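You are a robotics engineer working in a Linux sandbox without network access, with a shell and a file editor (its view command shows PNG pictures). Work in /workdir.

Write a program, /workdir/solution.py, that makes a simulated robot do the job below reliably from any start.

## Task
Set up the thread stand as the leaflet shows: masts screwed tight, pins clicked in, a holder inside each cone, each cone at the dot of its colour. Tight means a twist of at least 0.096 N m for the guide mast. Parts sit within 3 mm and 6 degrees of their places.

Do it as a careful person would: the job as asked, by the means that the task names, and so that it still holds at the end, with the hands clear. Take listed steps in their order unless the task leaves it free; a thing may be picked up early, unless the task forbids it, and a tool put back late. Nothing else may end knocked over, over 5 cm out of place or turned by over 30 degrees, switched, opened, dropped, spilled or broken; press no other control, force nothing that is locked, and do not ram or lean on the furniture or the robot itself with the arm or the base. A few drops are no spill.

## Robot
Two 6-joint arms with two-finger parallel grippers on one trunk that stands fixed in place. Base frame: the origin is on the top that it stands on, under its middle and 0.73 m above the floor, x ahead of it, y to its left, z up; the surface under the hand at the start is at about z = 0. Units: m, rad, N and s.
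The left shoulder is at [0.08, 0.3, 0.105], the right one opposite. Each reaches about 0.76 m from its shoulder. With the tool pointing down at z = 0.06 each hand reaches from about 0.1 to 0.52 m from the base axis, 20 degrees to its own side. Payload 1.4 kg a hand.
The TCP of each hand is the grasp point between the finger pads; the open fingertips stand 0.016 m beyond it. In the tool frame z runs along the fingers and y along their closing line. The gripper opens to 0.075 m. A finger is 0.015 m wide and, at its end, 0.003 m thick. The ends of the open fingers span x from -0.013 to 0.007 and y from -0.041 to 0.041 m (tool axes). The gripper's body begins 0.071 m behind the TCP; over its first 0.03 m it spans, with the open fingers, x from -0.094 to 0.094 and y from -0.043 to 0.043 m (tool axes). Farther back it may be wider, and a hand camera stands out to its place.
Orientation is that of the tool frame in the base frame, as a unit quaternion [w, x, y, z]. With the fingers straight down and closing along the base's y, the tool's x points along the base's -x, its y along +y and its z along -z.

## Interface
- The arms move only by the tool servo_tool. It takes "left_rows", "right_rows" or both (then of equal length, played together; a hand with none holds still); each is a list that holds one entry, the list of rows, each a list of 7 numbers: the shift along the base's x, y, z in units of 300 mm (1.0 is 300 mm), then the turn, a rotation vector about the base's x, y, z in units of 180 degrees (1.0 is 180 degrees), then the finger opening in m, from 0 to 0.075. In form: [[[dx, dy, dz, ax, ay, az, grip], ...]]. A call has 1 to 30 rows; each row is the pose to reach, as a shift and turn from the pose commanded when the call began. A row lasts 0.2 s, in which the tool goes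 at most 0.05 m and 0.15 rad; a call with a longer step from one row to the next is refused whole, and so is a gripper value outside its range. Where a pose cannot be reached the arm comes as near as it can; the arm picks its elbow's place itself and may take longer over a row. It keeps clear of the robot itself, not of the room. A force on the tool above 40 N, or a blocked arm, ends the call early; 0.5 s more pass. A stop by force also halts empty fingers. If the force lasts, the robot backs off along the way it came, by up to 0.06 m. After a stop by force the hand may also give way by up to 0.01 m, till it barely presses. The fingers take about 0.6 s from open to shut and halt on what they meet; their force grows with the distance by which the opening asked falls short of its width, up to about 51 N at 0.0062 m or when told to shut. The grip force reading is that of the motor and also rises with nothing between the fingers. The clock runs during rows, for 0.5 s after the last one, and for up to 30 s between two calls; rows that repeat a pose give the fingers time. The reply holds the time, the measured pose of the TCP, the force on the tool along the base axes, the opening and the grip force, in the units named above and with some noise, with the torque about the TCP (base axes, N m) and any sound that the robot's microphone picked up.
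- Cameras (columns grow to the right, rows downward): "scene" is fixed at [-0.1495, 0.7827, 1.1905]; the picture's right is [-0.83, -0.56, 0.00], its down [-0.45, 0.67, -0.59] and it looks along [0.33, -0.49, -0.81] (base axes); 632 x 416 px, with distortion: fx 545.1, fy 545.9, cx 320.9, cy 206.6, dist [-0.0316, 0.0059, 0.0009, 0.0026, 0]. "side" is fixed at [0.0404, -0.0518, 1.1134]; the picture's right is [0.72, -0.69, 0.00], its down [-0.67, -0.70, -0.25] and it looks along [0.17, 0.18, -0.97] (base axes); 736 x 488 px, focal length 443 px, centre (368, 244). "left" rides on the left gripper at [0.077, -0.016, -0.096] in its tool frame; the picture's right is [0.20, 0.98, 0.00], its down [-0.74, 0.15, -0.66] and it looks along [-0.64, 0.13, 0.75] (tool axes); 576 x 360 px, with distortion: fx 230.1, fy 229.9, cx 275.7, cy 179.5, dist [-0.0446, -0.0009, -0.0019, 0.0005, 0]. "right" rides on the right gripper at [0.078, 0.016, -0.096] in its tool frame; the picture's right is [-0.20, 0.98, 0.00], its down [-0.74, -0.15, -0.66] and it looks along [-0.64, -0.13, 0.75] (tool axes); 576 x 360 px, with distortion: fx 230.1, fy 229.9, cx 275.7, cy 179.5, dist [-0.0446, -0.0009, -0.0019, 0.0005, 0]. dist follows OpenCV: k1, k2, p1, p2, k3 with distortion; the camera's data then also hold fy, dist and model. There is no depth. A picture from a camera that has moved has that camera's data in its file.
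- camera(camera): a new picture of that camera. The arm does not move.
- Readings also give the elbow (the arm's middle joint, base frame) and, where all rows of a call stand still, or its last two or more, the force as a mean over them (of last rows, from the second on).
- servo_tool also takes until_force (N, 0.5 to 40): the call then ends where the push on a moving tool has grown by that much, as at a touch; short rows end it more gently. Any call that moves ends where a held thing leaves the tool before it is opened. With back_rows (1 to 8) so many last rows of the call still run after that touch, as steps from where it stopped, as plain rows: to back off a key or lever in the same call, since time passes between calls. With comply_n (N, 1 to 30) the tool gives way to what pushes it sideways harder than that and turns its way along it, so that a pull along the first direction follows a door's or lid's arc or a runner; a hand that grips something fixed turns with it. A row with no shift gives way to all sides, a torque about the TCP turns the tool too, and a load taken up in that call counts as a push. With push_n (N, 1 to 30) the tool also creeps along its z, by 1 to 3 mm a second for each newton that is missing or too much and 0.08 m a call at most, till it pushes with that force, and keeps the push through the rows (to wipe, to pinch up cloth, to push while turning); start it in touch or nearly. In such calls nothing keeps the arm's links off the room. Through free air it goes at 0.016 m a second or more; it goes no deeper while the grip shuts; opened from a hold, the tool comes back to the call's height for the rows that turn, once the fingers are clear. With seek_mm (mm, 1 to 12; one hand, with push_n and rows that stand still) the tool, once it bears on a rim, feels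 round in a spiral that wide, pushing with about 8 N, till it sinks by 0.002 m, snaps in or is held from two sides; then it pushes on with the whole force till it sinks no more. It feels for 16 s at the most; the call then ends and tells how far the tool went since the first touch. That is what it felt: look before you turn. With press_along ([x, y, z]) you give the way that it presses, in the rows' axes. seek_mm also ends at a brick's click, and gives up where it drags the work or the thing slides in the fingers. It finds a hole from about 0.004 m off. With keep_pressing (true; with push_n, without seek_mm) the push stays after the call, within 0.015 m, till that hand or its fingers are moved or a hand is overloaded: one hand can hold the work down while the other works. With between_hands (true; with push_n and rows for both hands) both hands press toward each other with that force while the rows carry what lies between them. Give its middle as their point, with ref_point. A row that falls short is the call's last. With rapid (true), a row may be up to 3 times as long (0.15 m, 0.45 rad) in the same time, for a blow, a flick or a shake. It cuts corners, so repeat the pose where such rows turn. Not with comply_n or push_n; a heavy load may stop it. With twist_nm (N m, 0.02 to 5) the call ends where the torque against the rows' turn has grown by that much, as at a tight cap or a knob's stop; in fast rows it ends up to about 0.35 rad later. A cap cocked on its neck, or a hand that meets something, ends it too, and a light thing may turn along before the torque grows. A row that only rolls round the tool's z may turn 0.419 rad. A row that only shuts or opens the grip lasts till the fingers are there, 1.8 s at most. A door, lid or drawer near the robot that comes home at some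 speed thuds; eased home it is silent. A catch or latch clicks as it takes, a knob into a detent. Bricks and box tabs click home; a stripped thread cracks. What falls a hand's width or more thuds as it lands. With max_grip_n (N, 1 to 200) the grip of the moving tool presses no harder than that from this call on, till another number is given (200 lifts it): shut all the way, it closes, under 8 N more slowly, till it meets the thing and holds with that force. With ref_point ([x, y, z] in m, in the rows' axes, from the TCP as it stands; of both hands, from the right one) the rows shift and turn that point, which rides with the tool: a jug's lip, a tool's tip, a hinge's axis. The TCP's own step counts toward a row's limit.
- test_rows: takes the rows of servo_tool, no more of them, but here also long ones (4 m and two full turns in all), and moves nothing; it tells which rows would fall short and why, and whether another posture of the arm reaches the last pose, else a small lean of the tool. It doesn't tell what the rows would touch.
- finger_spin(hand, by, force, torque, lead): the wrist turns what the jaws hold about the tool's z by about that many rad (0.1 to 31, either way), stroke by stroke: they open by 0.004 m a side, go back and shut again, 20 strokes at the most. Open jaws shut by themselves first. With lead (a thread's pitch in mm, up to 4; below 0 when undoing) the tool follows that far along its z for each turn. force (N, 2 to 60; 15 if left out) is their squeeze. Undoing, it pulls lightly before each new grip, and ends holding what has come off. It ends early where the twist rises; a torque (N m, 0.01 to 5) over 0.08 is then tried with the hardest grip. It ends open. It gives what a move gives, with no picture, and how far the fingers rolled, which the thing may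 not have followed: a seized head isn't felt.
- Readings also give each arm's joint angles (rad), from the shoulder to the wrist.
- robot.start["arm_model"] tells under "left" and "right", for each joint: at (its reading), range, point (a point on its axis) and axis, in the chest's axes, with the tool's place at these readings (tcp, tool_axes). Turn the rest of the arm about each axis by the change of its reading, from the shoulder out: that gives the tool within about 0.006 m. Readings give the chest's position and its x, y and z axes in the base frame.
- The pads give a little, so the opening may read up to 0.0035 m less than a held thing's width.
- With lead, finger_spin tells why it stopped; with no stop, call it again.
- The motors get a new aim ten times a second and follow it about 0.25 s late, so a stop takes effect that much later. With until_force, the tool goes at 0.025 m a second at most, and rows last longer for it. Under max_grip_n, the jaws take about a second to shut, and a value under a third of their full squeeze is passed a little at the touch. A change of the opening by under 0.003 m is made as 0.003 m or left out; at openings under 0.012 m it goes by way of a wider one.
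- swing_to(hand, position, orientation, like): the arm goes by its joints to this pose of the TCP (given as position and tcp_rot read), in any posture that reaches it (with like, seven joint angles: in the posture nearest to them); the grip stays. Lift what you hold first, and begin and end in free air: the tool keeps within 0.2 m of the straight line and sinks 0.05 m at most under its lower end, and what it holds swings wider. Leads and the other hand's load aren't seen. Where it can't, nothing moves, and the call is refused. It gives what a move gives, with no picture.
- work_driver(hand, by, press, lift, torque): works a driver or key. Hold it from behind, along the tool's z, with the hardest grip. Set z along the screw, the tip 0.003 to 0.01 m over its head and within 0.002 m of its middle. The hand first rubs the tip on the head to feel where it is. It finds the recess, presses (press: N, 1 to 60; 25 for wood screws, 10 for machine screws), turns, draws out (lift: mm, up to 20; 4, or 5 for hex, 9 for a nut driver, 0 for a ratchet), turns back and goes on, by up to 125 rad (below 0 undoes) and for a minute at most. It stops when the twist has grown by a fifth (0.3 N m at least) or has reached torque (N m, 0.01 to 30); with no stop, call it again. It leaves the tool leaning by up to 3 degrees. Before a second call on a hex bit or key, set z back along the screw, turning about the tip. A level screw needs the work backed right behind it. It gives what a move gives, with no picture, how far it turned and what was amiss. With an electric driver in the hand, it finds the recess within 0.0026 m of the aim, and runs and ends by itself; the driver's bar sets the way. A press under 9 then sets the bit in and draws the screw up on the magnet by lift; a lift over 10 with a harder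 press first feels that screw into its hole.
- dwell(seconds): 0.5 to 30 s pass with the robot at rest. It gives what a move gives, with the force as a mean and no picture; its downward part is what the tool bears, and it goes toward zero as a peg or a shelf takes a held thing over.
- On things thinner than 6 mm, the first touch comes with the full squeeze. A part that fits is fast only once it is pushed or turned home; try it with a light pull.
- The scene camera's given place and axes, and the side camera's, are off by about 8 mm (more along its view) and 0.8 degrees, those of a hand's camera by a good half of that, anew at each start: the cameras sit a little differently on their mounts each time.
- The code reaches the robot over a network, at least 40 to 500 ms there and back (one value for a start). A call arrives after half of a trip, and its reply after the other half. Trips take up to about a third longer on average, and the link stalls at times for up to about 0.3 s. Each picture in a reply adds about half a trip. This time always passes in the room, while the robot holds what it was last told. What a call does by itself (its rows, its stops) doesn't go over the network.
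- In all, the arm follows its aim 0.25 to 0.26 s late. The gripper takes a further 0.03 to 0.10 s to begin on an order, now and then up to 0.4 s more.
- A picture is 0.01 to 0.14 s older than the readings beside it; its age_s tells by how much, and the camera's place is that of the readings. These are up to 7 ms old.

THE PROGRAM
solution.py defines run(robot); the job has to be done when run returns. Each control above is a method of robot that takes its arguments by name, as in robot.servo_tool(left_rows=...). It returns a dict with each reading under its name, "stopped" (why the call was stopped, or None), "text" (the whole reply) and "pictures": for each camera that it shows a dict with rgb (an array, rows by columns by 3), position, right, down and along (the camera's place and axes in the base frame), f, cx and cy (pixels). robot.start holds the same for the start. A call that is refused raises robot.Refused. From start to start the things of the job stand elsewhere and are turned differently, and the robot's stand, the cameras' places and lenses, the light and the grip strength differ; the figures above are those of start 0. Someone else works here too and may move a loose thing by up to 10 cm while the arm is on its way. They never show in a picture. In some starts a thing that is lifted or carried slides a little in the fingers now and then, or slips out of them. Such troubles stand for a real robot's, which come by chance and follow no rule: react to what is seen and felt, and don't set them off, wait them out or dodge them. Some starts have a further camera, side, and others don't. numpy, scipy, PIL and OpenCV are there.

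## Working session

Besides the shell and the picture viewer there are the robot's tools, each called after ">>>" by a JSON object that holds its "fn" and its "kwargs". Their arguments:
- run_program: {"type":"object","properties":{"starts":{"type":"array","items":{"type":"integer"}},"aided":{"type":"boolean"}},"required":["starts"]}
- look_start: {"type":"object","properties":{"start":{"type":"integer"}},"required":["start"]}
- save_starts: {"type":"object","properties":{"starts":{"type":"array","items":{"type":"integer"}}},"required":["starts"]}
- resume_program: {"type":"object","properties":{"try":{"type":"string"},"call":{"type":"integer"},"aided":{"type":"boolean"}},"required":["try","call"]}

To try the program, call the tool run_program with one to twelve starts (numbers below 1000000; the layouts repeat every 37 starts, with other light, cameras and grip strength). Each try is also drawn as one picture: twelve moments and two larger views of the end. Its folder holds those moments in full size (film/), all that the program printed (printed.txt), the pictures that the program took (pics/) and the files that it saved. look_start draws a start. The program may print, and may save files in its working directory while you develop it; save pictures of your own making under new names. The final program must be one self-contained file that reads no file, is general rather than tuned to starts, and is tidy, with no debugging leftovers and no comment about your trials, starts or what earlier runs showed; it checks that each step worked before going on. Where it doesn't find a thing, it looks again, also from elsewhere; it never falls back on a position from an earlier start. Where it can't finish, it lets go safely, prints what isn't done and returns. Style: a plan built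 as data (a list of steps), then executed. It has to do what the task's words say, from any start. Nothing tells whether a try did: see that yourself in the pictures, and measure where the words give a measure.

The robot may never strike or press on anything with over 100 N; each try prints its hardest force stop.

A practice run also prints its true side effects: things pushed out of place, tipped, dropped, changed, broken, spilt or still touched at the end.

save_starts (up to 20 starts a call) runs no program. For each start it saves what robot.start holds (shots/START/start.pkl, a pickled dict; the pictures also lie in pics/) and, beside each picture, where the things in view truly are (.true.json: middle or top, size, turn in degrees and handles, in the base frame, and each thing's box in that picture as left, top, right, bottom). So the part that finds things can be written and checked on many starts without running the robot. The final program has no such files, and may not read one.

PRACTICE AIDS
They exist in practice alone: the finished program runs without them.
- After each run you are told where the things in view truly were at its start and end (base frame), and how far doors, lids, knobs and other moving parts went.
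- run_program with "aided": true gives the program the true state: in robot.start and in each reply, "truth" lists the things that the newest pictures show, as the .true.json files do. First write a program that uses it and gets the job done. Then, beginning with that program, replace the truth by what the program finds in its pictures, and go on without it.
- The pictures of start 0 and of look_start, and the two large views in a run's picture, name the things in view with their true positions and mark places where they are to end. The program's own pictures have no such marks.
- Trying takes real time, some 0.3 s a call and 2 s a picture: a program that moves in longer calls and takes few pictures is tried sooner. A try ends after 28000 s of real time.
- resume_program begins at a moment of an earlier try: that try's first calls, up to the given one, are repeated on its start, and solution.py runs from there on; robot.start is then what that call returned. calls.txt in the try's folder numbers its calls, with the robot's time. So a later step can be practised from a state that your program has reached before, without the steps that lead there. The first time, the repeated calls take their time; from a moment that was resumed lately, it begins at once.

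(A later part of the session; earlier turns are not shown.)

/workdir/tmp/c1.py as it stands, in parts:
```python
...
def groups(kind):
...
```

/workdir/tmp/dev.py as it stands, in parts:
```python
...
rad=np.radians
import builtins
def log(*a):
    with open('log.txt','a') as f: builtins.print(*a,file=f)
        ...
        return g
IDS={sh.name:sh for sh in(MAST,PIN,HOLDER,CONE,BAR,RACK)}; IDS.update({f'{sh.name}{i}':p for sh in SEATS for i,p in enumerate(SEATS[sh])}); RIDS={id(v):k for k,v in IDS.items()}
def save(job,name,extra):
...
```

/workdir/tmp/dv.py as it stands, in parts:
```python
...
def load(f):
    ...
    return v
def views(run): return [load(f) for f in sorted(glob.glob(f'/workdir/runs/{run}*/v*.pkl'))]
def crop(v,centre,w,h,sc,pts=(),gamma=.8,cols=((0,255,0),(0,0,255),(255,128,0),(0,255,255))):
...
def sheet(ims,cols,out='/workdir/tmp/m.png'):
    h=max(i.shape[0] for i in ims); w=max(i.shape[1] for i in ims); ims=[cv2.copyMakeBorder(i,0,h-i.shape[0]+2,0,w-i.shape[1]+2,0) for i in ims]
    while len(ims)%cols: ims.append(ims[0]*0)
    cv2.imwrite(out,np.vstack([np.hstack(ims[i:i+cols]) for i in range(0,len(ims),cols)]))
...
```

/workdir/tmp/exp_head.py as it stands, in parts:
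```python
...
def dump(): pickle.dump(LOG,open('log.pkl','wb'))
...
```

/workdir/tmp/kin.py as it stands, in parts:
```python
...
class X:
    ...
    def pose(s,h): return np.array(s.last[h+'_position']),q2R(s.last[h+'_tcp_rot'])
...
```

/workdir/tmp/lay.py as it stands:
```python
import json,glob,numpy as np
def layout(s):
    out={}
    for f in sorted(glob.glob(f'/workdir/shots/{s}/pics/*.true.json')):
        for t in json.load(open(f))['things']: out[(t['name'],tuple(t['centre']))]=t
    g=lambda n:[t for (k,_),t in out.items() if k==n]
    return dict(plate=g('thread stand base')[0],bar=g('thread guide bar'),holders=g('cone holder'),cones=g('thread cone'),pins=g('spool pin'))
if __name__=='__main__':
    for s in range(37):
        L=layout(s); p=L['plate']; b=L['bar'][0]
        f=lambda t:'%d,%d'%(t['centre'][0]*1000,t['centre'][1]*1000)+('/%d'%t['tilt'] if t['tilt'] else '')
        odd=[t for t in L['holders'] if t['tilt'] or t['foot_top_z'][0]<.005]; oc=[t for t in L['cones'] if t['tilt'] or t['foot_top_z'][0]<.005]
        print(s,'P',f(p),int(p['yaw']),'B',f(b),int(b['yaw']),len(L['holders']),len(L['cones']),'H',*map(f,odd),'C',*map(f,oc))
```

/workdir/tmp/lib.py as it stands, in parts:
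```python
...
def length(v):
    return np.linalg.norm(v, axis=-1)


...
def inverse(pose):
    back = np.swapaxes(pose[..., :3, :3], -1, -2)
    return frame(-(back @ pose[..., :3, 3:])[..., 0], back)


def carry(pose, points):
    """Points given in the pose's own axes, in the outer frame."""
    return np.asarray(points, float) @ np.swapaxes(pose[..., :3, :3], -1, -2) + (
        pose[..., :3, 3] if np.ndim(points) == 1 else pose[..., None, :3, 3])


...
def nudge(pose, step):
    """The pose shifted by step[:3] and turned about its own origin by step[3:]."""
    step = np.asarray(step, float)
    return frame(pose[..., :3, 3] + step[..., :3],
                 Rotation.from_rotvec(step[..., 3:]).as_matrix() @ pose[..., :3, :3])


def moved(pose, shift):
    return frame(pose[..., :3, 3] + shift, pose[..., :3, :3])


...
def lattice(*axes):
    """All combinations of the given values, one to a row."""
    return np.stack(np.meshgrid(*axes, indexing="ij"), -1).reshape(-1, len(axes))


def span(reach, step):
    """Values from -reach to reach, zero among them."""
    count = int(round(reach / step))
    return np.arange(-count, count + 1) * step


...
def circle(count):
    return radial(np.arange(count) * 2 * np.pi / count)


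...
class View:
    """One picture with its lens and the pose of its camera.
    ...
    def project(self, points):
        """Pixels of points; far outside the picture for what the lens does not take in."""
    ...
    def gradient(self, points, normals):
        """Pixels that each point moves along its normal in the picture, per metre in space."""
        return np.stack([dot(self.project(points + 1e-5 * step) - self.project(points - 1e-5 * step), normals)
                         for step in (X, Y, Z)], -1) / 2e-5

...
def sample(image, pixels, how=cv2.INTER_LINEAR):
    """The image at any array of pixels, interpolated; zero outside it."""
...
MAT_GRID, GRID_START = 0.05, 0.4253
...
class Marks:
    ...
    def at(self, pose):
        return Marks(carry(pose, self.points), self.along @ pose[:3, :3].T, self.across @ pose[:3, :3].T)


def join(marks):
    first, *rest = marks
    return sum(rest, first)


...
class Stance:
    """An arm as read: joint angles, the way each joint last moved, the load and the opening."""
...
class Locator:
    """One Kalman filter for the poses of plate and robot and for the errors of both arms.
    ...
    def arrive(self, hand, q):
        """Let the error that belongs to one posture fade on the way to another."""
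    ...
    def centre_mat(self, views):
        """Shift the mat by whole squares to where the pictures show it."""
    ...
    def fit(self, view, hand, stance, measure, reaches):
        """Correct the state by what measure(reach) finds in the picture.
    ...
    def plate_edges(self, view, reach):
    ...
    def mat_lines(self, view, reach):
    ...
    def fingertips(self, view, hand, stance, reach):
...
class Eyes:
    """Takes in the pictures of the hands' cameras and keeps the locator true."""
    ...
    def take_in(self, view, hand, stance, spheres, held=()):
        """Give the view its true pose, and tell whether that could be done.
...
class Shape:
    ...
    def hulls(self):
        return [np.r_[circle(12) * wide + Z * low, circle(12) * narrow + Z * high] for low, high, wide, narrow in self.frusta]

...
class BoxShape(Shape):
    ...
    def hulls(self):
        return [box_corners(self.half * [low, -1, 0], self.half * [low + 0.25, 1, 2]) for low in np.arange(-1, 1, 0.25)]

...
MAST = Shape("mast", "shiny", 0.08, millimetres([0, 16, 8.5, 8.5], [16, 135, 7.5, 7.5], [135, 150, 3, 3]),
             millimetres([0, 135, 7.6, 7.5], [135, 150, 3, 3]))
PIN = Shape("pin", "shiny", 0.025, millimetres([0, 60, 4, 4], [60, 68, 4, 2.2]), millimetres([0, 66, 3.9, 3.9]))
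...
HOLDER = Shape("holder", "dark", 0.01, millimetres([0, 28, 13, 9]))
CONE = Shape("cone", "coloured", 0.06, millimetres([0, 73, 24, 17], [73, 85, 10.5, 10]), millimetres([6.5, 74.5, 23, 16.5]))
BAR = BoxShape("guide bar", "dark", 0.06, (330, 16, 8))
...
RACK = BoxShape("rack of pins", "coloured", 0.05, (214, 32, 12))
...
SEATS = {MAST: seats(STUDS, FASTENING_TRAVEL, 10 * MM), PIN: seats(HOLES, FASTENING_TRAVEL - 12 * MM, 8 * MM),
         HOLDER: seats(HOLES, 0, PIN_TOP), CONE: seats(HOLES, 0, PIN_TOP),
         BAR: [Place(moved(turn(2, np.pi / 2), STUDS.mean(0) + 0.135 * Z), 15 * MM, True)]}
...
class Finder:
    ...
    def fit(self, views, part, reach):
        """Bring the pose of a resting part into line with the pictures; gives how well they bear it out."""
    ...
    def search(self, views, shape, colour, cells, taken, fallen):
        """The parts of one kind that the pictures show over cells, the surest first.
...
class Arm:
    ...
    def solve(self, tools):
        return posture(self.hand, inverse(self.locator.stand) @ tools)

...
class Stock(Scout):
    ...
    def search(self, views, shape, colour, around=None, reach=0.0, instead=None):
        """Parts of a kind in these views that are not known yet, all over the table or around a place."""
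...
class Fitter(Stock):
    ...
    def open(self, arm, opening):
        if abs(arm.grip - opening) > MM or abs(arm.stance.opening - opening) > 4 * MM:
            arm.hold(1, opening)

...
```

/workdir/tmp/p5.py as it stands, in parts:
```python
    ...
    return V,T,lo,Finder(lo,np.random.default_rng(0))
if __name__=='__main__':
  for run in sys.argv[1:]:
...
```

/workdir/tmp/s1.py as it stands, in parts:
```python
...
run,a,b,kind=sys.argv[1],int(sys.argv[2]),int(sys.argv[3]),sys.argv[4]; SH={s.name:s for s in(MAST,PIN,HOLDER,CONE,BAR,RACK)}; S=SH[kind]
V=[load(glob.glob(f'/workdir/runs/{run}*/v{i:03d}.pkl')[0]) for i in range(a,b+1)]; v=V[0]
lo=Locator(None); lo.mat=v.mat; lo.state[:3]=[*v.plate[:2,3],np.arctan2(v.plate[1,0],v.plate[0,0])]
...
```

View /workdir/tmp/m.png

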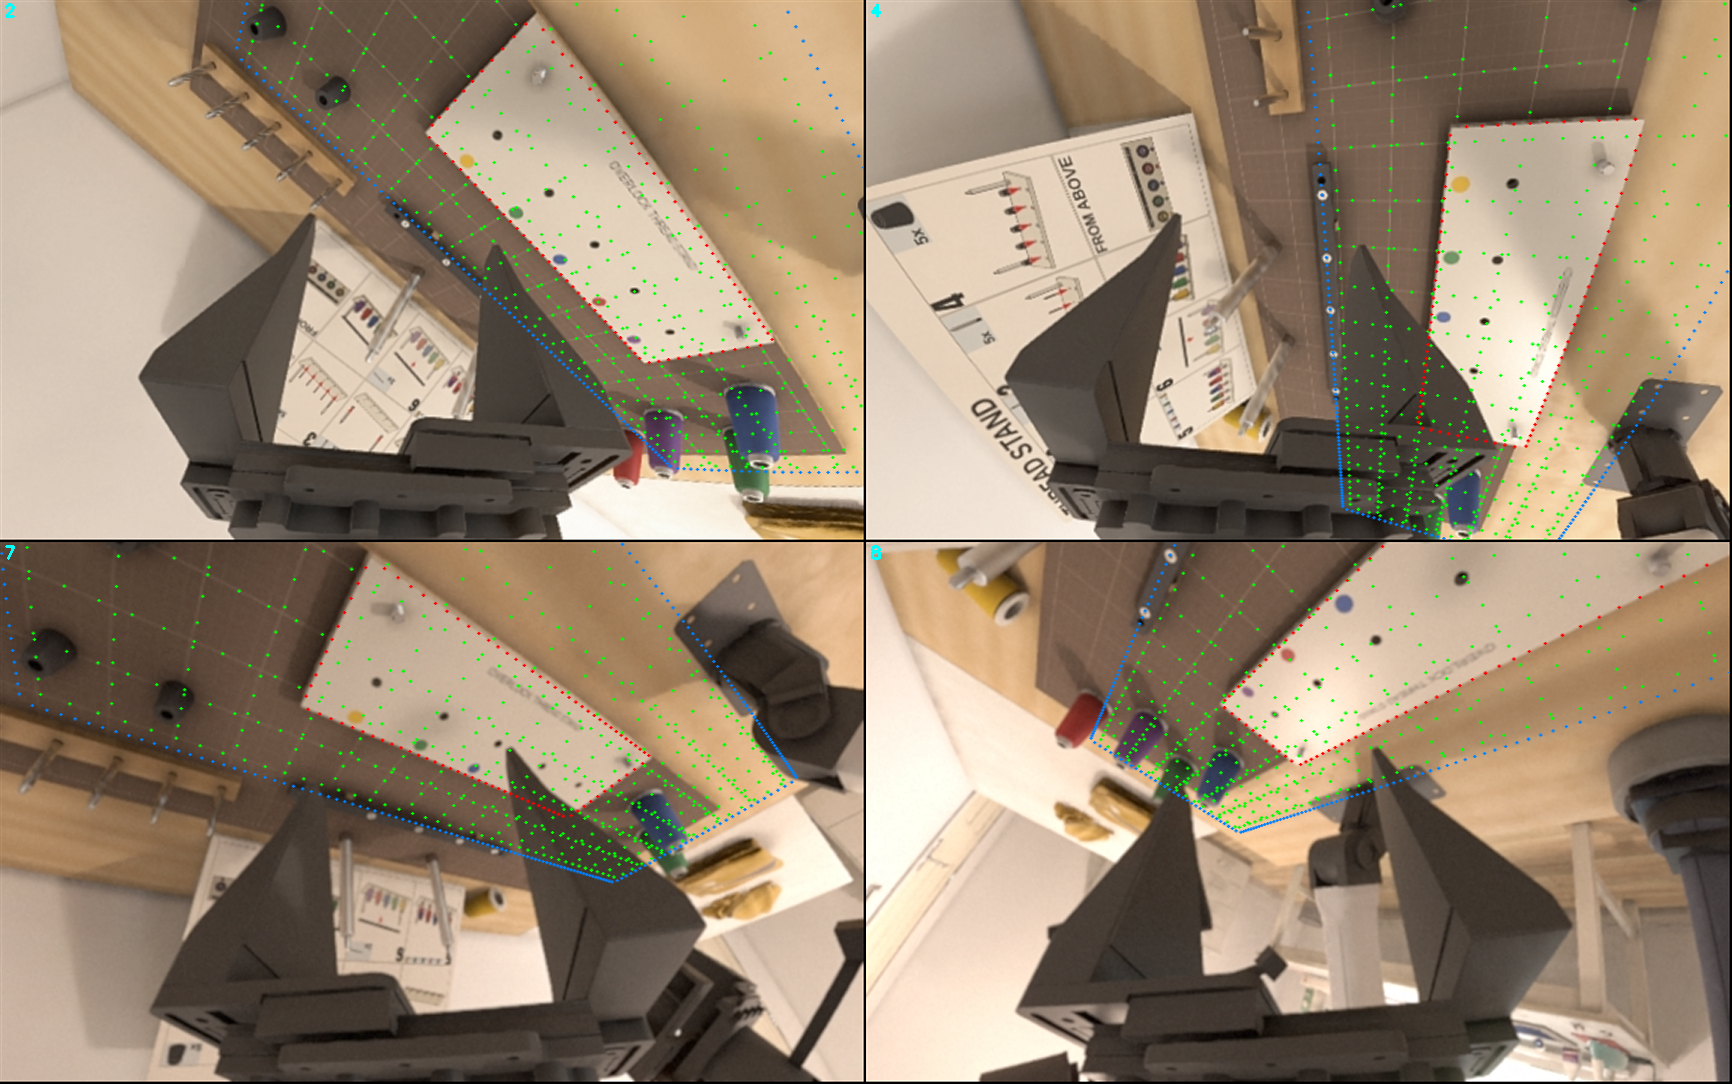

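```bash
cd /workdir/tmp; cat ../src/c_view.py; cat > /tmp/a.py <<'E'
from dv import *
for i in (2,3,4,5,6,7,8,9,10,14,19,26,39,45,51,60,83,120,200):
    v=load(f'/workdir/runs/035_start100/v{i:03d}.pkl'); R=inverse(v.mat)@v.plate
    print(i,v.hand,R[:2,3]*1000,np.round(np.degrees(np.arctan2(R[1,0],R[0,0]))%360,2),v.focal,v.centre,np.round(v.dist*1000))
E
PYTHONPATH=. python3 /tmp/a.py
```

```text
# ---------------------------------------------------------------- pictures

def chroma(log_rgb):
    """A colour without its brightness, as a complex number: its angle is the hue."""
    return log_rgb @ np.exp(2j * np.pi * np.arange(3) / 3)


class View:
    """One picture with its lens and the pose of its camera.

    depth tells for each pixel how far the sight is free of the things that are known.
    """

    def __init__(self, picture):
        self.raw = np.asarray(picture["rgb"])[..., :3].astype(np.uint8)
        self.focal = np.array([picture["f"], picture.get("fy", picture["f"])])
        self.centre = np.array([picture["cx"], picture["cy"]])
        self.dist = np.array(picture.get("dist", np.zeros(5)), float)
        u, _, v = np.linalg.svd(np.array([picture["right"], picture["down"], picture["along"]]).T)
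        self.pose = frame(picture["position"], u @ v)
        self.depth = np.zeros(self.raw.shape[:2], np.float32)
        self.depth[3:-3, 3:-3] = 9
        self.white = np.percentile(self.raw[::4, ::4].reshape(-1, 3), 95, axis=0)

    @property
    def rgb(self):
        """The colours, scaled so that white is 1."""
        return (self.raw + np.float32(2)) / np.float32(self.white + 2)

    @property
    def light(self):
        return np.log(self.rgb @ np.full(3, 1 / 3, np.float32))

    @property
    def whiteness(self):
        return cv2.GaussianBlur(np.minimum.reduce(cv2.split(self.rgb)), (0, 0), 0.6)

    @property
    def eye(self):
        return self.pose[:3, 3]

    def project(self, points):
        """Pixels of points; far outside the picture for what the lens does not take in."""
        local = (points - self.eye) @ self.pose[:3, :3]
        depth = np.maximum(local[..., 2], 1e-3)
        x, y = np.clip(local[..., 0] / depth, -2, 2), np.clip(local[..., 1] / depth, -1.5, 1.5)
        k1, k2, p1, p2, k3 = self.dist
        r2 = x * x + y * y
        radial = 1 + np.minimum(r2, 3) * (k1 + np.minimum(r2, 3) * (k2 + np.minimum(r2, 3) * k3))
        bent = np.stack([x * radial + 2 * p1 * x * y + p2 * (r2 + 2 * x * x),
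                         y * radial + 2 * p2 * x * y + p1 * (r2 + 2 * y * y)], -1)
        return bent * self.focal + self.centre

    def rays(self, pixels):
        flat = ((np.asarray(pixels, float) - self.centre) / self.focal).reshape(-1, 1, 2)
        flat = cv2.undistortPoints(flat, np.eye(3), self.dist)[:, 0]
        return unit(np.c_[flat, np.ones(len(flat))] @ self.pose[:3, :3].T)

    def on_level(self, pixels, z):
        """Where the rays of pixels meet the level z."""
        rays = self.rays(pixels)
        return self.eye + rays * ((z - self.eye[2]) / np.minimum(rays[:, 2:], -0.02))

    def gradient(self, points, normals):
        """Pixels that each point moves along its normal in the picture, per metre in space."""
        return np.stack([dot(self.project(points + 1e-5 * step) - self.project(points - 1e-5 * step), normals)
                         for step in (X, Y, Z)], -1) / 2e-5

    def across(self, points, along, toward):
        """Pixels of points on lines, and the lines' normals in the picture on the side of toward."""
        pixels = self.project(points)
        tangents = unit(self.project(points + 1e-4 * along) - pixels)
        normals = tangents[..., ::-1] * [-1, 1]
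        side = np.sign(dot(self.project(points + 1e-4 * toward) - pixels, normals))
        return pixels, normals * side[..., None]

    def sees(self, points):
        return sample(self.depth, self.project(points), cv2.INTER_NEAREST) > length(points - self.eye)

    def hide_hull(self, corners, grow):
        """Leave out the pixels of a convex body close to the camera."""
        hull = cv2.convexHull(np.round(self.project(corners)).astype(np.int32))
        cv2.fillConvexPoly(self.depth, hull, 0)
        cv2.polylines(self.depth, [hull], True, 0, 2 * grow + 1)

    def hide_behind(self, spheres):
        """Leave out what lies behind these spheres."""
        ahead = (spheres[:, :3] - self.eye) @ self.pose[:3, 2]
        spheres, ahead = spheres[ahead > 2 * spheres[:, 3]], ahead[ahead > 2 * spheres[:, 3]]
        ends, depth = length(spheres[:, :3] - self.eye) + 2 * spheres[:, 3], np.full_like(self.depth, 9)
        pixels, sizes = self.project(spheres[:, :3]), self.focal[0] * spheres[:, 3] / ahead
        for i in np.argsort(-ends):
            cv2.circle(depth, np.round(pixels[i]).astype(int).tolist(), int(sizes[i]), ends[i], -1)
        self.depth = np.minimum(self.depth, depth)


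def sample(image, pixels, how=cv2.INTER_LINEAR):
    """The image at any array of pixels, interpolated; zero outside it."""
    pixels = np.asarray(pixels, np.float32)
    count, width = pixels.size // 2, 1024
    rows = np.zeros(((count // width + 1) * width, 2), np.float32)
    rows[:count] = pixels.reshape(-1, 2)
    values = cv2.remap(image, rows.reshape(-1, width, 2), None, how)
    return values.reshape((-1,) + image.shape[2:])[:count].reshape(pixels.shape[:-1] + image.shape[2:])


def profiles(image, pixels, normals, reach, smear=0.0):
    """The image along each normal in quarter pixels, averaged sideways by smear pixels."""
    steps = span(reach, 0.25)[:, None, None] * normals[:, None, None]
    sideways = span(smear, 1.5)[:, None] * (normals[:, ::-1] * [-1, 1])[:, None, None]
    return sample(image, pixels[:, None, None] + steps + sideways).mean(2)


def peaks(response):
    """The offset in pixels and the height of the strongest peak in each profile."""
    offsets = (np.arange(response.shape[1]) - response.shape[1] // 2) * 0.25
    best, height = response.argmax(1), response.max(1)
    weight = np.clip(response - 0.5 * height[:, None], 0, None) * (abs(offsets - offsets[best, None]) < 2)
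    inside = (best > 0) & (best < len(offsets) - 1)
    return weight @ offsets / (weight.sum(1) + 1e-9), height * inside


def find_edges(image, pixels, normals, reach):
    """The steps from bright to dark along the normals: offsets and heights."""
    values = profiles(image, pixels, normals, reach + 0.5)
    return peaks(values[:, :-4] - values[:, 4:])


def find_ridges(image, pixels, normals, reach):
    """The thin bright lines across the normals: offsets and heights."""
    values = profiles(image, pixels, normals, reach + 2, smear=3)
    before, middle, after = values[:, :-16], values[:, 8:-8], values[:, 16:]
    return peaks(middle - (before + after) / 2 - abs(before - after) / 4)

Traceback (most recent call last):
  File "/tmp/a.py", line 1, in <module>
    from dv import *
  File "/workdir/tmp/dv.py", line 2, in <module>
    from lib import *
  File "/workdir/tmp/lib.py", line 15, in <module>
    import cv2
ModuleNotFoundError: No module named 'cv2'
```

```bash
cd /workdir/tmp; echo $PYTHONPATH; cp /tmp/a.py ./a_.py; python3 a_.py
```

```text
2 left [ -5.9 -60. ] 180.2 [230.1 229.9] [275.7 179.5] [-45.  -1.  -2.   0.   0.]
3 left [ -5.7 -60. ] 180.15 [230.1 229.9] [275.7 179.5] [-45.  -1.  -2.   0.   0.]
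4 left [ -5.6 -60.1] 180.16 [230.1 229.9] [275.7 179.5] [-45.  -1.  -2.   0.   0.]
5 right [ -5.6 -60.1] 180.17 [230.1 229.9] [275.7 179.5] [-45.  -1.  -2.   0.   0.]
6 right [ -5.6 -60.2] 180.17 [230.1 229.9] [275.7 179.5] [-45.  -1.  -2.   0.   0.]
7 right [ -5.4 -59.9] 180.15 [230.1 229.9] [275.7 179.5] [-45.  -1.  -2.   0.   0.]
8 right [ -5.6 -59.9] 180.16 [230.1 229.9] [275.7 179.5] [-45.  -1.  -2.   0.   0.]
9 right [ -5.5 -60. ] 180.19 [230.1 229.9] [275.7 179.5] [-45.  -1.  -2.   0.   0.]
10 left [ -5.5 -60. ] 180.17 [230.1 229.9] [275.7 179.5] [-45.  -1.  -2.   0.   0.]
14 left [-105.4  -10.1] 180.17 [230.1 229.9] [275.7 179.5] [-45.  -1.  -2.   0.   0.]
19 right [-105.2   -9.8] 180.03 [230.1 229.9] [275.7 179.5] [-45.  -1.  -2.   0.   0.]
26 left [-105.    -9.8] 179.96 [230.1 229.9] [275.7 179.5] [-45.  -1.  -2.   0.   0.]
39 left [-104.5   -9.5] 179.83 [230.1 229.9] [275.7 179.5] [-45.  -1.  -2.   0.   0.]
45 left [-104.7  -10.2] 179.89 [230.1 229.9] [275.7 179.5] [-45.  -1.  -2.   0.   0.]
51 left [-106.4  -12.5] 180.21 [230.1 229.9] [275.7 179.5] [-45.  -1.  -2.   0.   0.]
60 left [-105.5  -10.6] 180.22 [230.1 229.9] [275.7 179.5] [-45.  -1.  -2.   0.   0.]
83 left [-105.5  -10.3] 180.18 [230.1 229.9] [275.7 179.5] [-45.  -1.  -2.   0.   0.]
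120 right [-105.1  -10.2] 180.16 [230.1 229.9] [275.7 179.5] [-45.  -1.  -2.   0.   0.]
200 left [-105.4  -11. ] 180.24 [230.1 229.9] [275.7 179.5] [-45.  -1.  -2.   0.   0.]
```

```bash
cd /workdir/tmp; cat > a_.py <<'E'
from dv import *
for d in sorted(glob.glob('/workdir/runs/035*')):
    V=[load(f) for f in sorted(glob.glob(d+'/v*.pkl'))[:12]]
    for h in ('left','right'):
        v=[v for v in V if v.hand==h][0]; print(d[-8:],h,v.focal,v.centre,np.round(v.dist*1000),v.raw.shape)
    L=[re.search(r'plate (\d+)/(\d+) mat (\d+)/(\d+)',l) for l in open(d+'/log.txt')]; A=np.array([[int(x) for x in m.groups()] for m in L if m]); S=A.sum(0); print('    plate %.2f mat %.2f'%(S[0]/S[1],S[2]/S[3]))
E
python3 a_.py
```

```text
start100 left [230.1 229.9] [275.7 179.5] [-45.  -1.  -2.   0.   0.] (360, 576, 3)
start100 right [230.1 229.9] [275.7 179.5] [-45.  -1.  -2.   0.   0.] (360, 576, 3)
    plate 0.77 mat 0.53
start104 left [230.1 229.9] [275.7 179.5] [-45.  -1.  -2.   0.   0.] (360, 576, 3)
start104 right [230.1 229.9] [275.7 179.5] [-45.  -1.  -2.   0.   0.] (360, 576, 3)
    plate 0.81 mat 0.79
_start74 left [230.1 229.9] [275.7 179.5] [-45.  -1.  -2.   0.   0.] (360, 576, 3)
_start74 right [230.1 229.9] [275.7 179.5] [-45.  -1.  -2.   0.   0.] (360, 576, 3)
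    plate 0.86 mat 0.91
_start76 left [230.1 229.9] [275.7 179.5] [-45.  -1.  -2.   0.   0.] (360, 576, 3)
_start76 right [230.1 229.9] [275.7 179.5] [-45.  -1.  -2.   0.   0.] (360, 576, 3)
    plate 0.87 mat 0.87
_start82 left [230.1 229.9] [275.7 179.5] [-45.  -1.  -2.   0.   0.] (360, 576, 3)
_start82 right [230.1 229.9] [275.7 179.5] [-45.  -1.  -2.   0.   0.] (360, 576, 3)
    plate 0.83 mat 0.89
_start83 left [230.1 229.9] [275.7 179.5] [-45.  -1.  -2.   0.   0.] (360, 576, 3)
_start83 right [230.1 229.9] [275.7 179.5] [-45.  -1.  -2.   0.   0.] (360, 576, 3)
    plate 0.85 mat 0.91
_start86 left [230.1 229.9] [275.7 179.5] [-45.  -1.  -2.   0.   0.] (360, 576, 3)
_start86 right [230.1 229.9] [275.7 179.5] [-45.  -1.  -2.   0.   0.] (360, 576, 3)
    plate 0.87 mat 0.92
_start89 left [230.1 229.9] [275.7 179.5] [-45.  -1.  -2.   0.   0.] (360, 576, 3)
_start89 right [230.1 229.9] [275.7 179.5] [-45.  -1.  -2.   0.   0.] (360, 576, 3)
    plate 0.90 mat 0.90
```

```bash
cd /workdir/tmp; cat > rp.py <<'E'
# replay the filter: rp.py RUN n [lines]
from dv import *
import lib
class Stub:
    def __init__(s,*a,**k): pass
def ck(run,step=1):
    class U(pickle.Unpickler):
        def find_class(s,m,n):
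            if hasattr(lib,n) and not m.startswith(('numpy','builtins','copyreg','_codecs')): return getattr(lib,n)
            return super().find_class(m,n)
        def persistent_load(s,k):
            if k=='robot': return None
            if isinstance(k,tuple) and k[0]=='cls': return getattr(lib,k[1])
            if isinstance(k,tuple):
                v=View.__new__(View); v.__dict__.update(k[1]); v.depth=v.depth.astype(np.float32); v.white=k[2]; return v
            return IDS[k]
    IDS={sh.name:sh for sh in(MAST,PIN,HOLDER,CONE,BAR,RACK)}; IDS.update({f'{sh.name}{i}':p for sh in SEATS for i,p in enumerate(SEATS[sh])})
    return U(open(glob.glob(f'/workdir/runs/{run}*/ck{step:02d}_*.pkl')[0],'rb')).load()[0]
SH={s.name:s for s in(MAST,PIN,HOLDER,CONE,BAR,RACK)}
def replay(run,n,each=None):
    old=ck(run).eyes; e=Eyes.__new__(Eyes); e.__dict__.update(old.__dict__); e.locator=Locator(old.locator.mounts); e.dot_colours=None; e.whites={}
    out=[]
    for i,f in enumerate(sorted(glob.glob(f'/workdir/runs/{run}*/v*.pkl'))[:n]):
        v=load(f); v.was=v.pose; v.white=np.percentile(v.raw[::4, ::4].reshape(-1, 3), 95, axis=0); v.st=Stance(**v.stance)
        held=[carry(v.held[1],h) for h in SH[v.held[0]].hulls()] if v.held else []
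        ok=e.take_in(v,v.hand,v.st,np.zeros((0,4)),held)
        if ok: out.append(v)
        if i in(13,17) and e.locator.mat is not None: e.locator.centre_mat(out)
        if each: each(i,v,e)
    return e,out
if __name__=='__main__':
    T=[]
    def each(i,v,e): T.append(f'{i}{v.hand[0]} {v.plate_met}/{v.plate_seen} {v.mat_met}/{v.mat_seen}')
    e,V=replay(sys.argv[1],int(sys.argv[2]),each); print(' | '.join(T)); lo=e.locator
    for k in lo.at: print(k,lo[k]*1000)
E
python3 rp.py 035_start100 40;  python3 rp.py 035_start86 40 | tail -12
```

```text
0l 271/271 0/0 | 1l 249/253 3/53 | 2l 243/243 124/135 | 3l 186/191 117/120 | 4l 159/159 106/108 | 5r 233/233 109/130 | 6r 269/269 96/110 | 7r 169/170 135/186 | 8r 198/201 48/90 | 9r 261/274 44/72 | 10l 0/0 79/144 | 11r 0/0 0/60 | 12l 0/0 14/36 | 13r 0/0 0/0 | 14l 115/115 84/87 | 15l 0/0 37/91 | 16r 52/54 0/0 | 17l 0/0 0/0 | 18r 25/34 103/182 | 19r 52/54 172/219 | 20l 0/0 33/189 | 21l 0/0 7/113 | 22l 0/0 0/42 | 23l 0/37 38/213 | 24r 0/0 0/23 | 25l 2/3 58/129 | 26l 2/7 251/293 | 27l 0/0 7/47 | 28r 0/0 6/40 | 29l 8/9 1/93 | 30r 0/0 0/16 | 31l 0/0 103/165 | 32l 0/0 26/54 | 33r 0/0 0/28 | 34r 19/31 0/0 | 35l 0/0 52/107 | 36r 0/0 38/133 | 37l 0/0 1/16 | 38l 0/0 62/206 | 39l 0/3 0/78
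plate [ 246.5  113.1 3096.7]
stand [   8.7   -0.7   -8.9   -1.8  -16.5 -100.2]
('left', 'offset') [ 49.2 -13.3  12.6 108.4   1.9  80.2]
('left', 'sag') [ 0.   1.6  2.  11.4 29.2 14. ]
('left', 'slack') [-2.7 -0.3  0.1  0.2 -0.5 -0.4]
('left', 'local') [-0.  0. -0. -0. -0.  0.]
('left', 'mount') [  8.    1.1  -9.1  -5.1  -2.5 -14.8]
('right', 'offset') [ 44.3 -27.8   2.1  -8.7   6.2 -77.1]
('right', 'sag') [ 0.   3.5  0.7  1.  25.9 14. ]
('right', 'slack') [ 1.5 -0.2 -0.2 -1.3 -1.5 -1.6]
('right', 'local') [-0.4  0.  -0.  -0.1 -0.8  0.7]
('right', 'mount') [-2.1  2.2 -4.3  1.2  5.1  1.2]
plate [281.4  31.5   6.7]
stand [  2.6  -7.7  -4.4  -3.2 -18.4 -14.4]
('left', 'offset') [12.   0.6 -4.9 62.  13.4  1.5]
('left', 'sag') [ 0.   1.3  1.5  6.8  9.4 14. ]
('left', 'slack') [-2.7 -1.5 -0.4 -0.8 -2.5 -0.9]
('left', 'local') [ 0.5 -0.1 -0.1  0.2  0.7 -0.2]
('left', 'mount') [-3.3  5.3  6.4 -2.  -3.1  7. ]
('right', 'offset') [ 19.5  -1.7   4.1  13.6   0.1 -12.8]
('right', 'sag') [ 0.   1.4  0.5  7.5 19.7 14. ]
('right', 'slack') [-2.5 -1.1 -0.6 -0.8 -1.2 -1.7]
('right', 'local') [-0.5 -0.2 -0.4 -0.7 -0.3 -0.3]
('right', 'mount') [-0.2  1.4 -4.  -1.8 -3.3 13. ]
```

```bash
cd /workdir/tmp; cat > a_.py <<'E'
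from rp import *
run=sys.argv[1]; at=[int(x) for x in sys.argv[3:]]
T=[]; S=np.zeros(4); seen=[]
def each(i,v,e):
    global S
    T.append(f'{i}{v.hand[0]} {v.plate_met}/{v.plate_seen} {v.mat_met}/{v.mat_seen}'); S+=[v.plate_met,v.plate_seen,v.mat_met,v.mat_seen]; seen.append(v)
    for k in range(at.count(i)):
        lo=e.locator; lo.cover=Locator(lo.mounts).cover*0.3; R=[]
        lo.cover=Locator(lo.mounts).cover
        for w in seen:
            hand=w.hand; lo.arrive(hand,w.st.q)
            def measure(reach):
                yield lo.plate_edges(w,reach); yield lo.mat_lines(w,reach)
                if not w.held and w.st.opening>.06: yield lo.fingertips(w,hand,w.st,max(reach*1.5,3))
            lo.fit(w,hand,w.st,measure,(7,5,3,2.5)); R.append(f'{w.plate_met}/{w.plate_seen} {w.mat_met}/{w.mat_seen}')
        print('   refit',' | '.join(R))
e,V=replay(run,int(sys.argv[2]),each); print(' | '.join(T[10:])); lo=e.locator; print(S[0]/S[1],S[2]/S[3])
for k in lo.at:
    if 'local' not in k: print(k,lo[k]*1000)
E
python3 a_.py 035_start100 60 9 9
```

```text
   refit 271/271 0/0 | 249/253 45/48 | 243/243 124/135 | 186/191 117/120 | 159/159 109/111 | 233/233 109/130 | 269/269 96/110 | 169/170 163/187 | 198/201 45/88 | 272/274 53/73
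   refit 271/271 0/0 | 249/253 44/47 | 242/242 124/135 | 186/191 116/119 | 159/159 109/111 | 233/233 109/130 | 269/269 96/110 | 169/170 164/187 | 198/201 45/88 | 273/274 55/74
10l 0/0 85/144 | 11r 0/0 0/62 | 12l 0/0 0/36 | 13r 0/0 0/0 | 14l 115/115 84/87 | 15l 0/0 39/99 | 16r 53/53 0/0 | 17l 0/0 0/0 | 18r 30/34 103/183 | 19r 54/54 154/218 | 20l 0/0 48/180 | 21l 0/0 20/115 | 22l 0/0 9/36 | 23l 0/37 73/212 | 24r 0/0 0/25 | 25l 2/3 57/127 | 26l 2/6 279/293 | 27l 0/0 6/46 | 28r 0/0 4/42 | 29l 0/10 2/97 | 30r 0/0 0/16 | 31l 0/0 76/166 | 32l 0/0 26/55 | 33r 0/0 0/29 | 34r 16/31 0/0 | 35l 0/0 52/106 | 36r 0/0 30/133 | 37l 0/0 0/16 | 38l 0/0 101/206 | 39l 0/0 5/77 | 40l 5/22 137/178 | 41l 22/22 162/181 | 42l 79/79 198/211 | 43l 75/76 192/207 | 44l 89/89 146/162 | 45l 51/53 150/161 | 46l 82/82 142/147 | 47l 89/89 140/155 | 48l 192/192 106/197 | 49l 199/201 164/215 | 50l 112/115 120/195 | 51l 108/108 123/154 | 52r 0/0 3/115 | 53r 0/0 11/137 | 54r 0/0 7/114 | 55r 33/40 51/162 | 56r 0/0 24/81 | 57r 0/0 16/51 | 58r 0/95 2/101 | 59r 19/78 1/113
0.9283181357649443 0.573974003213086
plate [ 244.8  111.3 3103.5]
stand [  8.9   1.1 -11.2   2.  -14.6 -99.1]
('left', 'offset') [ 47.4 -16.4  -1.6 122.2   2.   89.2]
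('left', 'sag') [ 0.   2.3  2.4  4.3 25.9 14. ]
('left', 'slack') [-1.8 -0.6  0.5 -0.4 -0.8  1.3]
('left', 'mount') [ 7.8  1.  -8.3 -7.9 -2.7 -9.8]
('right', 'offset') [ 43.6 -49.2   6.9  -1.7   4.9 -91.3]
('right', 'sag') [ 0.   5.  -0.1  0.7 38.6 14. ]
('right', 'slack') [ 2.6 -0.6 -0.4 -2.9 -0.8 -1.8]
('right', 'mount') [ -2.4   1.1  -2.8   6.3   6.8 -13.9]
```

```bash
cd /workdir/tmp; cat > a_.py <<'E'
from rp import *
run=sys.argv[1]; ims=[]
for i in map(int,sys.argv[2:]):
    v=load(glob.glob(f'/workdir/runs/{run}*/v{i:03d}.pkl')[0])
    # orthophoto of the mat level with the believed grid
    g=lattice(span(.2,.0005),span(.47,.0005),[0]); n=(len(span(.2,.0005)),len(span(.47,.0005)))
    P=carry(v.mat,g); im=sample(v.raw,v.project(P)).reshape(*n,3)[...,::-1]; ok=(((P-v.eye)@v.pose[:3,2])>.02).reshape(n)
    im=np.clip(im*ok[...,None]*1.7,0,255).astype(np.uint8).copy()
    for x in span(.15,.05):
        for y in np.arange(18)*.05-GRID_START: cv2.circle(im,(int(round((y+.47)/.0005)),int(round((x+.2)/.0005))),3,(0,255,0),-1)
    ims.append(cv2.resize(im,None,fx=.85,fy=.85,interpolation=cv2.INTER_AREA))
sheet(ims,1)
E
python3 a_.py 035_start100 48 20
```

```text
(no output)
```

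View /workdir/tmp/m.png

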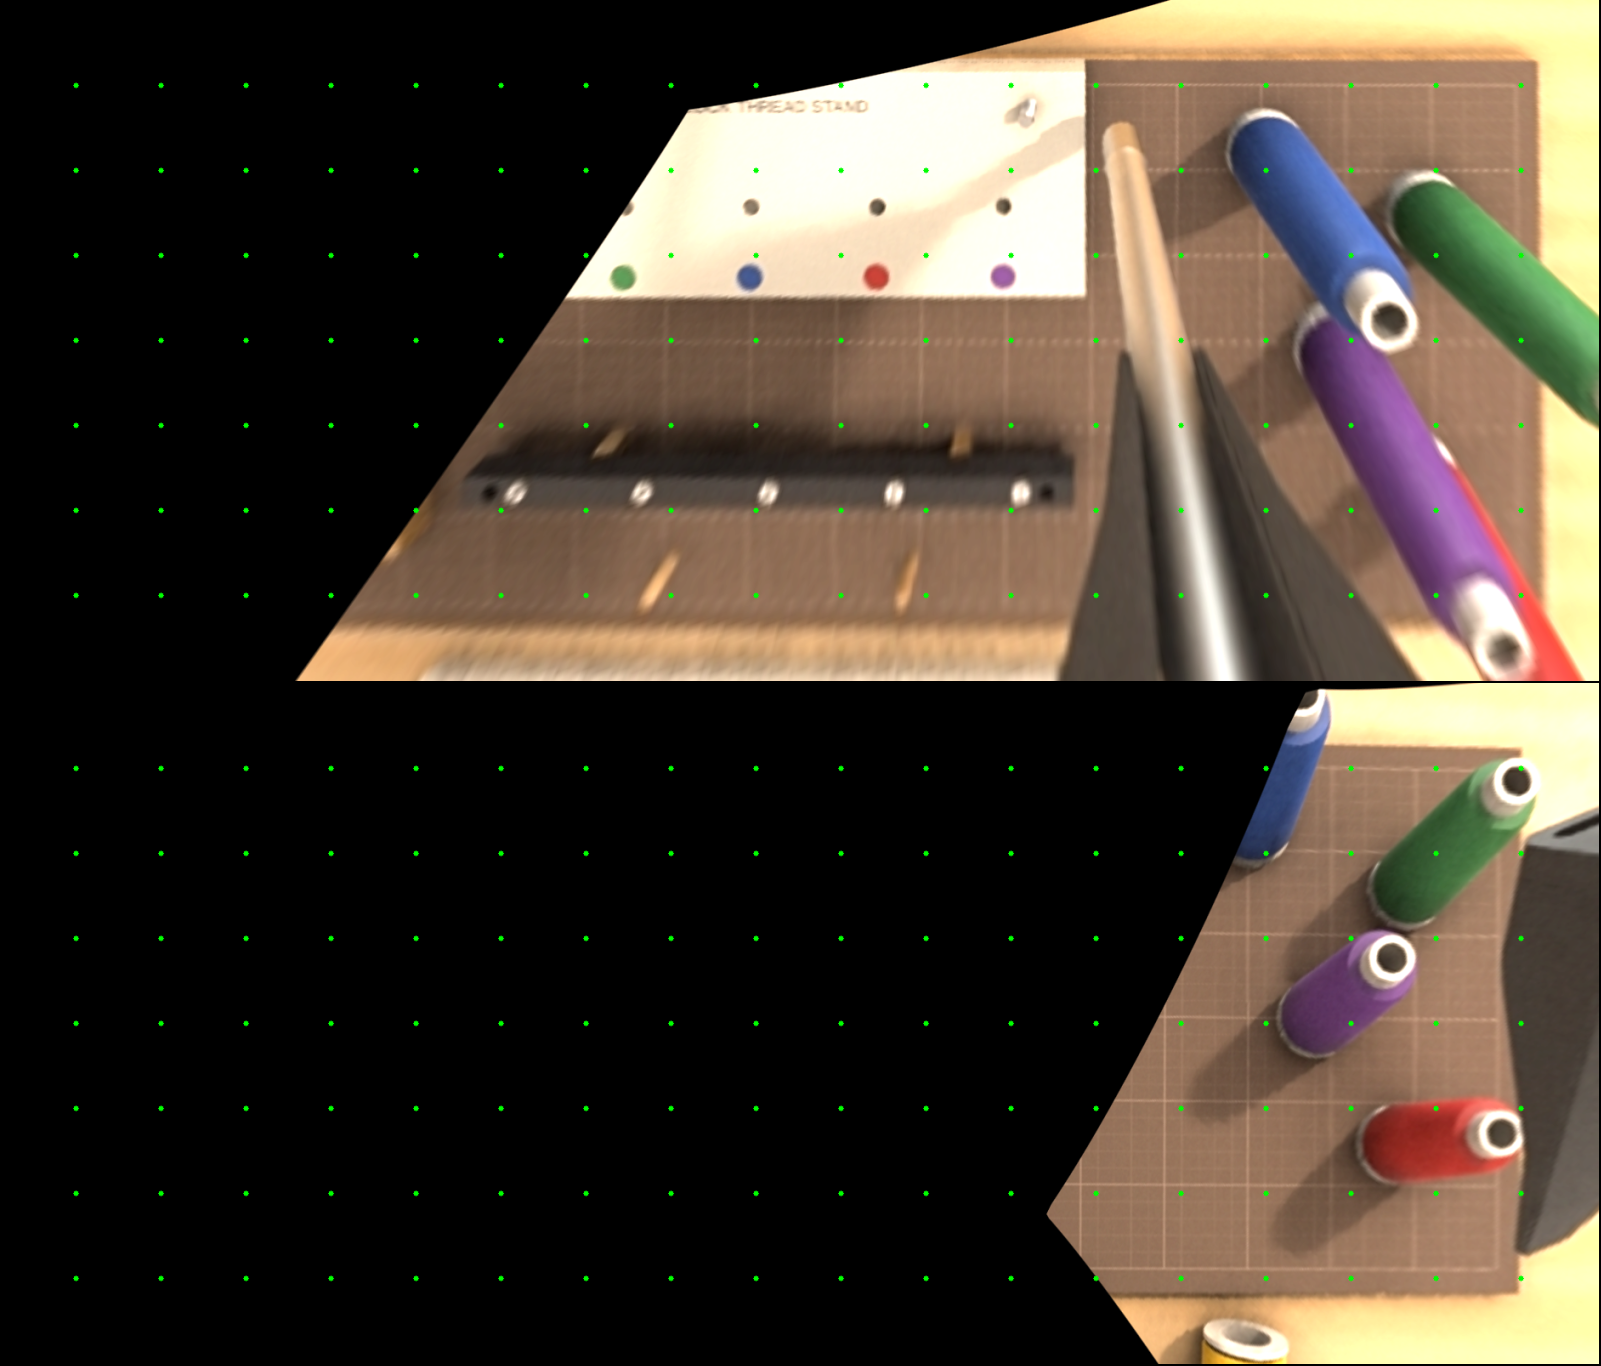

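```bash
cd /workdir/tmp; cat > fp.py <<'E'
# free pose of each view against plate and mat
from rp import *
def free(v,lo,pose,reaches=(9,7,5,3,2.5,2.5),lens=False):
    v.pose=pose.copy(); info=None
    for reach in reaches:
        S,M,W=[],[],[]
        for body,p,n,o,sp in (lo.plate_edges(v,reach),lo.mat_lines(v,reach)):
            pull=v.gradient(p,n); S.append(-np.c_[pull,np.cross(p-v.eye,pull)]); M.append(o); W.append(np.full(len(p),sp))
        S,M,W=map(np.concatenate,(S,M,W)); m=M
        for sc in(.5,.25,.15):
            w=1/(1+(m/(sc*reach))**2)**2/W**2; info=(S.T*w)@S; d=np.linalg.solve(info+np.diag([1/.02**2]*3+[1/.05**2]*3),S.T@(w*M)); m=M-S@d
        v.pose=nudge(v.pose,d)
    lo.plate_edges(v,2.5); lo.mat_lines(v,2.5)
    return info
if __name__=='__main__':
    run=sys.argv[1]; V=views(run); lo=ck(run,1).locator; ref=V[int(sys.argv[2])]; lo.mat=ref.mat; P=ref.plate; lo.state[lo.at['plate']]=[P[0,3],P[1,3],np.arctan2(P[1,0],P[0,0])]
    out=[]; T=[]
    for i,v in enumerate(V):
        p0=v.pose.copy(); best=None
        for st in [np.zeros(3),*(circle(6)*.008)]:
            I=free(v,lo,moved(P@inverse(v.plate)@p0,st)); sc=v.plate_met+v.mat_met
            if best is None or sc>best[0]+3: best=(sc,v.pose.copy(),I,v.plate_met,v.plate_seen,v.mat_met,v.mat_seen)
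            if best[0]>.88*(best[4]+best[6]): break
        if best[3]>60 and best[5]>60:
            out.append(dict(i=i,hand=v.hand,st=v.stance,pose=best[1],info=best[2],met=best[3:])); T.append(f'{i}{v.hand[0]} {best[3]}/{best[4]} {best[5]}/{best[6]} d{length((best[1]-p0)[:3,3])*1000:.1f}')
    print(len(T),' | '.join(T[:40])); pickle.dump(out,open(f'/tmp/fp_{run}.pkl','wb'))
E
time python3 fp.py 035_start100 83; cat ../src/b_kin.py
```

```text
81 2l 243/243 129/140 d2.1 | 3l 186/191 123/125 d0.7 | 4l 159/159 186/198 d1.5 | 5r 233/233 114/139 d0.9 | 6r 269/269 102/116 d2.3 | 7r 169/170 179/207 d7.5 | 14l 94/94 83/87 d1.7 | 42l 80/80 202/210 d1.5 | 43l 75/77 194/209 d0.9 | 44l 89/89 154/161 d1.9 | 46l 82/82 145/149 d3.0 | 47l 89/89 138/154 d1.8 | 48l 192/192 169/189 d4.4 | 49l 199/201 186/218 d3.5 | 50l 114/115 186/197 d3.7 | 51l 108/109 145/153 d4.0 | 60l 135/135 185/186 d1.3 | 62l 77/77 179/200 d0.1 | 64l 132/134 256/257 d1.9 | 65r 138/145 147/168 d3.8 | 66r 66/68 210/240 d3.7 | 71r 61/71 155/215 d6.3 | 77r 84/233 67/126 d2.3 | 80l 186/194 175/201 d0.7 | 81l 126/132 180/188 d0.6 | 83l 88/88 301/311 d1.3 | 85r 122/138 145/167 d6.6 | 87r 147/147 75/86 d7.7 | 89r 152/159 131/156 d3.1 | 90r 122/124 214/236 d4.9 | 91r 162/165 126/153 d3.0 | 92r 143/177 73/90 d4.3 | 93r 127/144 81/124 d3.9 | 94r 125/164 68/121 d3.6 | 103l 64/65 155/168 d1.6 | 104l 100/104 178/193 d1.3 | 105r 94/94 225/250 d5.5 | 107r 101/116 92/118 d5.8 | 110l 190/194 183/237 d1.6 | 111l 196/204 191/237 d1.3
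# ---------------------------------------------------------------- kinematics
# Joints, the same for both arms: yaw, shoulder, elbow, wrist pitch, wrist tilt, roll.

UPPER_ARM, FOREARM, WRIST = 0.264, np.array([0.245, 0, 0.06]), 0.074
SHOULDER_OUT = 0.02
FLANGE = turn(1, np.pi) @ frame([0.044, 0, 0.1662])
LOWEST = np.array([-2.5, -1.53, 0.035, -1.536, -1.53, -2.059])
HIGHEST = np.array([2.5, 2.05, 3.05, 1.536, 1.53, 2.059])
JOINT_AXES = (2, 1, 1, 1, 0, 2)


def arm_root(hand):
    return np.array([0.06, 0.3 * HANDS[hand], 0.105])


def links(hand, q):
    """The frames behind the six joints and the tool's frame, for a stack of postures."""
    q = np.asarray(q, float) - [0, 0, np.pi / 2, np.pi / 2, 0, 0]
    steps = (arm_root(hand), X * SHOULDER_OUT, Z * UPPER_ARM, FOREARM, -Z * WRIST, 0 * Z)
    pose, frames = np.eye(4), []
    for joint, (step, axis) in enumerate(zip(steps, JOINT_AXES)):
        link = turn(axis, q[..., joint])
        link[..., :3, 3] = step
        pose = pose @ link
        frames.append(pose)
    return np.stack(frames + [pose @ FLANGE], -3)


def forward(hand, q):
    return links(hand, q)[..., 6, :, :]


def posture(hand, tool):
    """The elbow-up joint angles for tool poses; NaN where they are too far away."""
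    flange = tool @ inverse(FLANGE)
    wrist = flange[..., :3, 3] - arm_root(hand)
    yaw = np.arctan2(wrist[..., 1], wrist[..., 0])
    m = turn(2, -yaw) @ flange
    tilt = -np.arcsin(np.clip(m[..., 1, 2], -1, 1))
    pitch = np.arctan2(m[..., 0, 2], m[..., 2, 2])
    roll = np.arctan2(m[..., 1, 0], m[..., 1, 1])
    out = length(wrist[..., :2]) - SHOULDER_OUT + WRIST * np.sin(pitch)
    up = wrist[..., 2] + WRIST * np.cos(pitch)
    fore = length(FOREARM)
    with np.errstate(invalid="ignore"):
        bend = np.arccos((out ** 2 + up ** 2 - UPPER_ARM ** 2 - fore ** 2) / (2 * UPPER_ARM * fore))
    shoulder = np.arctan2(out, up) - np.arctan2(fore * np.sin(bend), UPPER_ARM + fore * np.cos(bend))
    elbow = bend + np.arctan2(FOREARM[2], FOREARM[0])
    return np.stack([yaw, shoulder, elbow, pitch + np.pi - shoulder - elbow, tilt, roll], -1)


def joint_room(q):
    """How far postures are from the nearest joint limit, a stretched elbow counting as one."""
    room = np.minimum(q - LOWEST - [0, 0, 0.5, 0, 0, 0], HIGHEST - q).min(-1)
    return np.nan_to_num(room, nan=-1)


def joint_twists(frames, point):
    """Shift of point and turn per radian of each joint: 6 x 6, a joint to a column."""
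    axes = np.stack([frames[..., j, :3, axis] for j, axis in enumerate(JOINT_AXES)], -2)
    shifts = np.cross(axes, point[..., None, :] - frames[..., :6, :3, 3])
    return np.swapaxes(np.concatenate([shifts, axes], -1), -1, -2)


def weight_torques(hand, q, load):
    """The torque of the arm's weight, and of load kg in the hand, about each joint."""
    frames = links(hand, q)
    at = frames[..., :3, 3]
    masses = ((1, (at[..., 1, :] + at[..., 2, :]) / 2, 1.2), (2, (at[..., 2, :] + at[..., 3, :]) / 2, 1.0),
              (3, (at[..., 3, :] + at[..., 4, :]) / 2, 0.45), (4, at[..., 4, :], 0.4),
              (5, at[..., 4, :] + 0.07 * frames[..., 6, :3, 2], 0.7), (5, at[..., 6, :], load))
    return sum(-9.81 * mass * joint_twists(frames, middle)[..., 2, :] * (np.arange(6) <= link)
               for link, middle, mass in masses)


def read_pose(reply, hand):
    w, *xyz = reply[hand + "_tcp_rot"]
    return frame(reply[hand + "_position"], Rotation.from_quat([*xyz, w]).as_matrix())


def leaning_tool(hand, position, lean=0.0, yaw=0.0):
    """The tool pointing down, leant outward from the arm's root and rolled by yaw."""
    away = np.asarray(position) - arm_root(hand)
    spin = turn(2, np.arctan2(away[1], away[0])) @ turn(1, -lean) @ turn(2, yaw) @ turn(1, np.pi)
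    return moved(spin, position)


real	1m46.188s
user	1m17.945s
sys	0m27.919s
```

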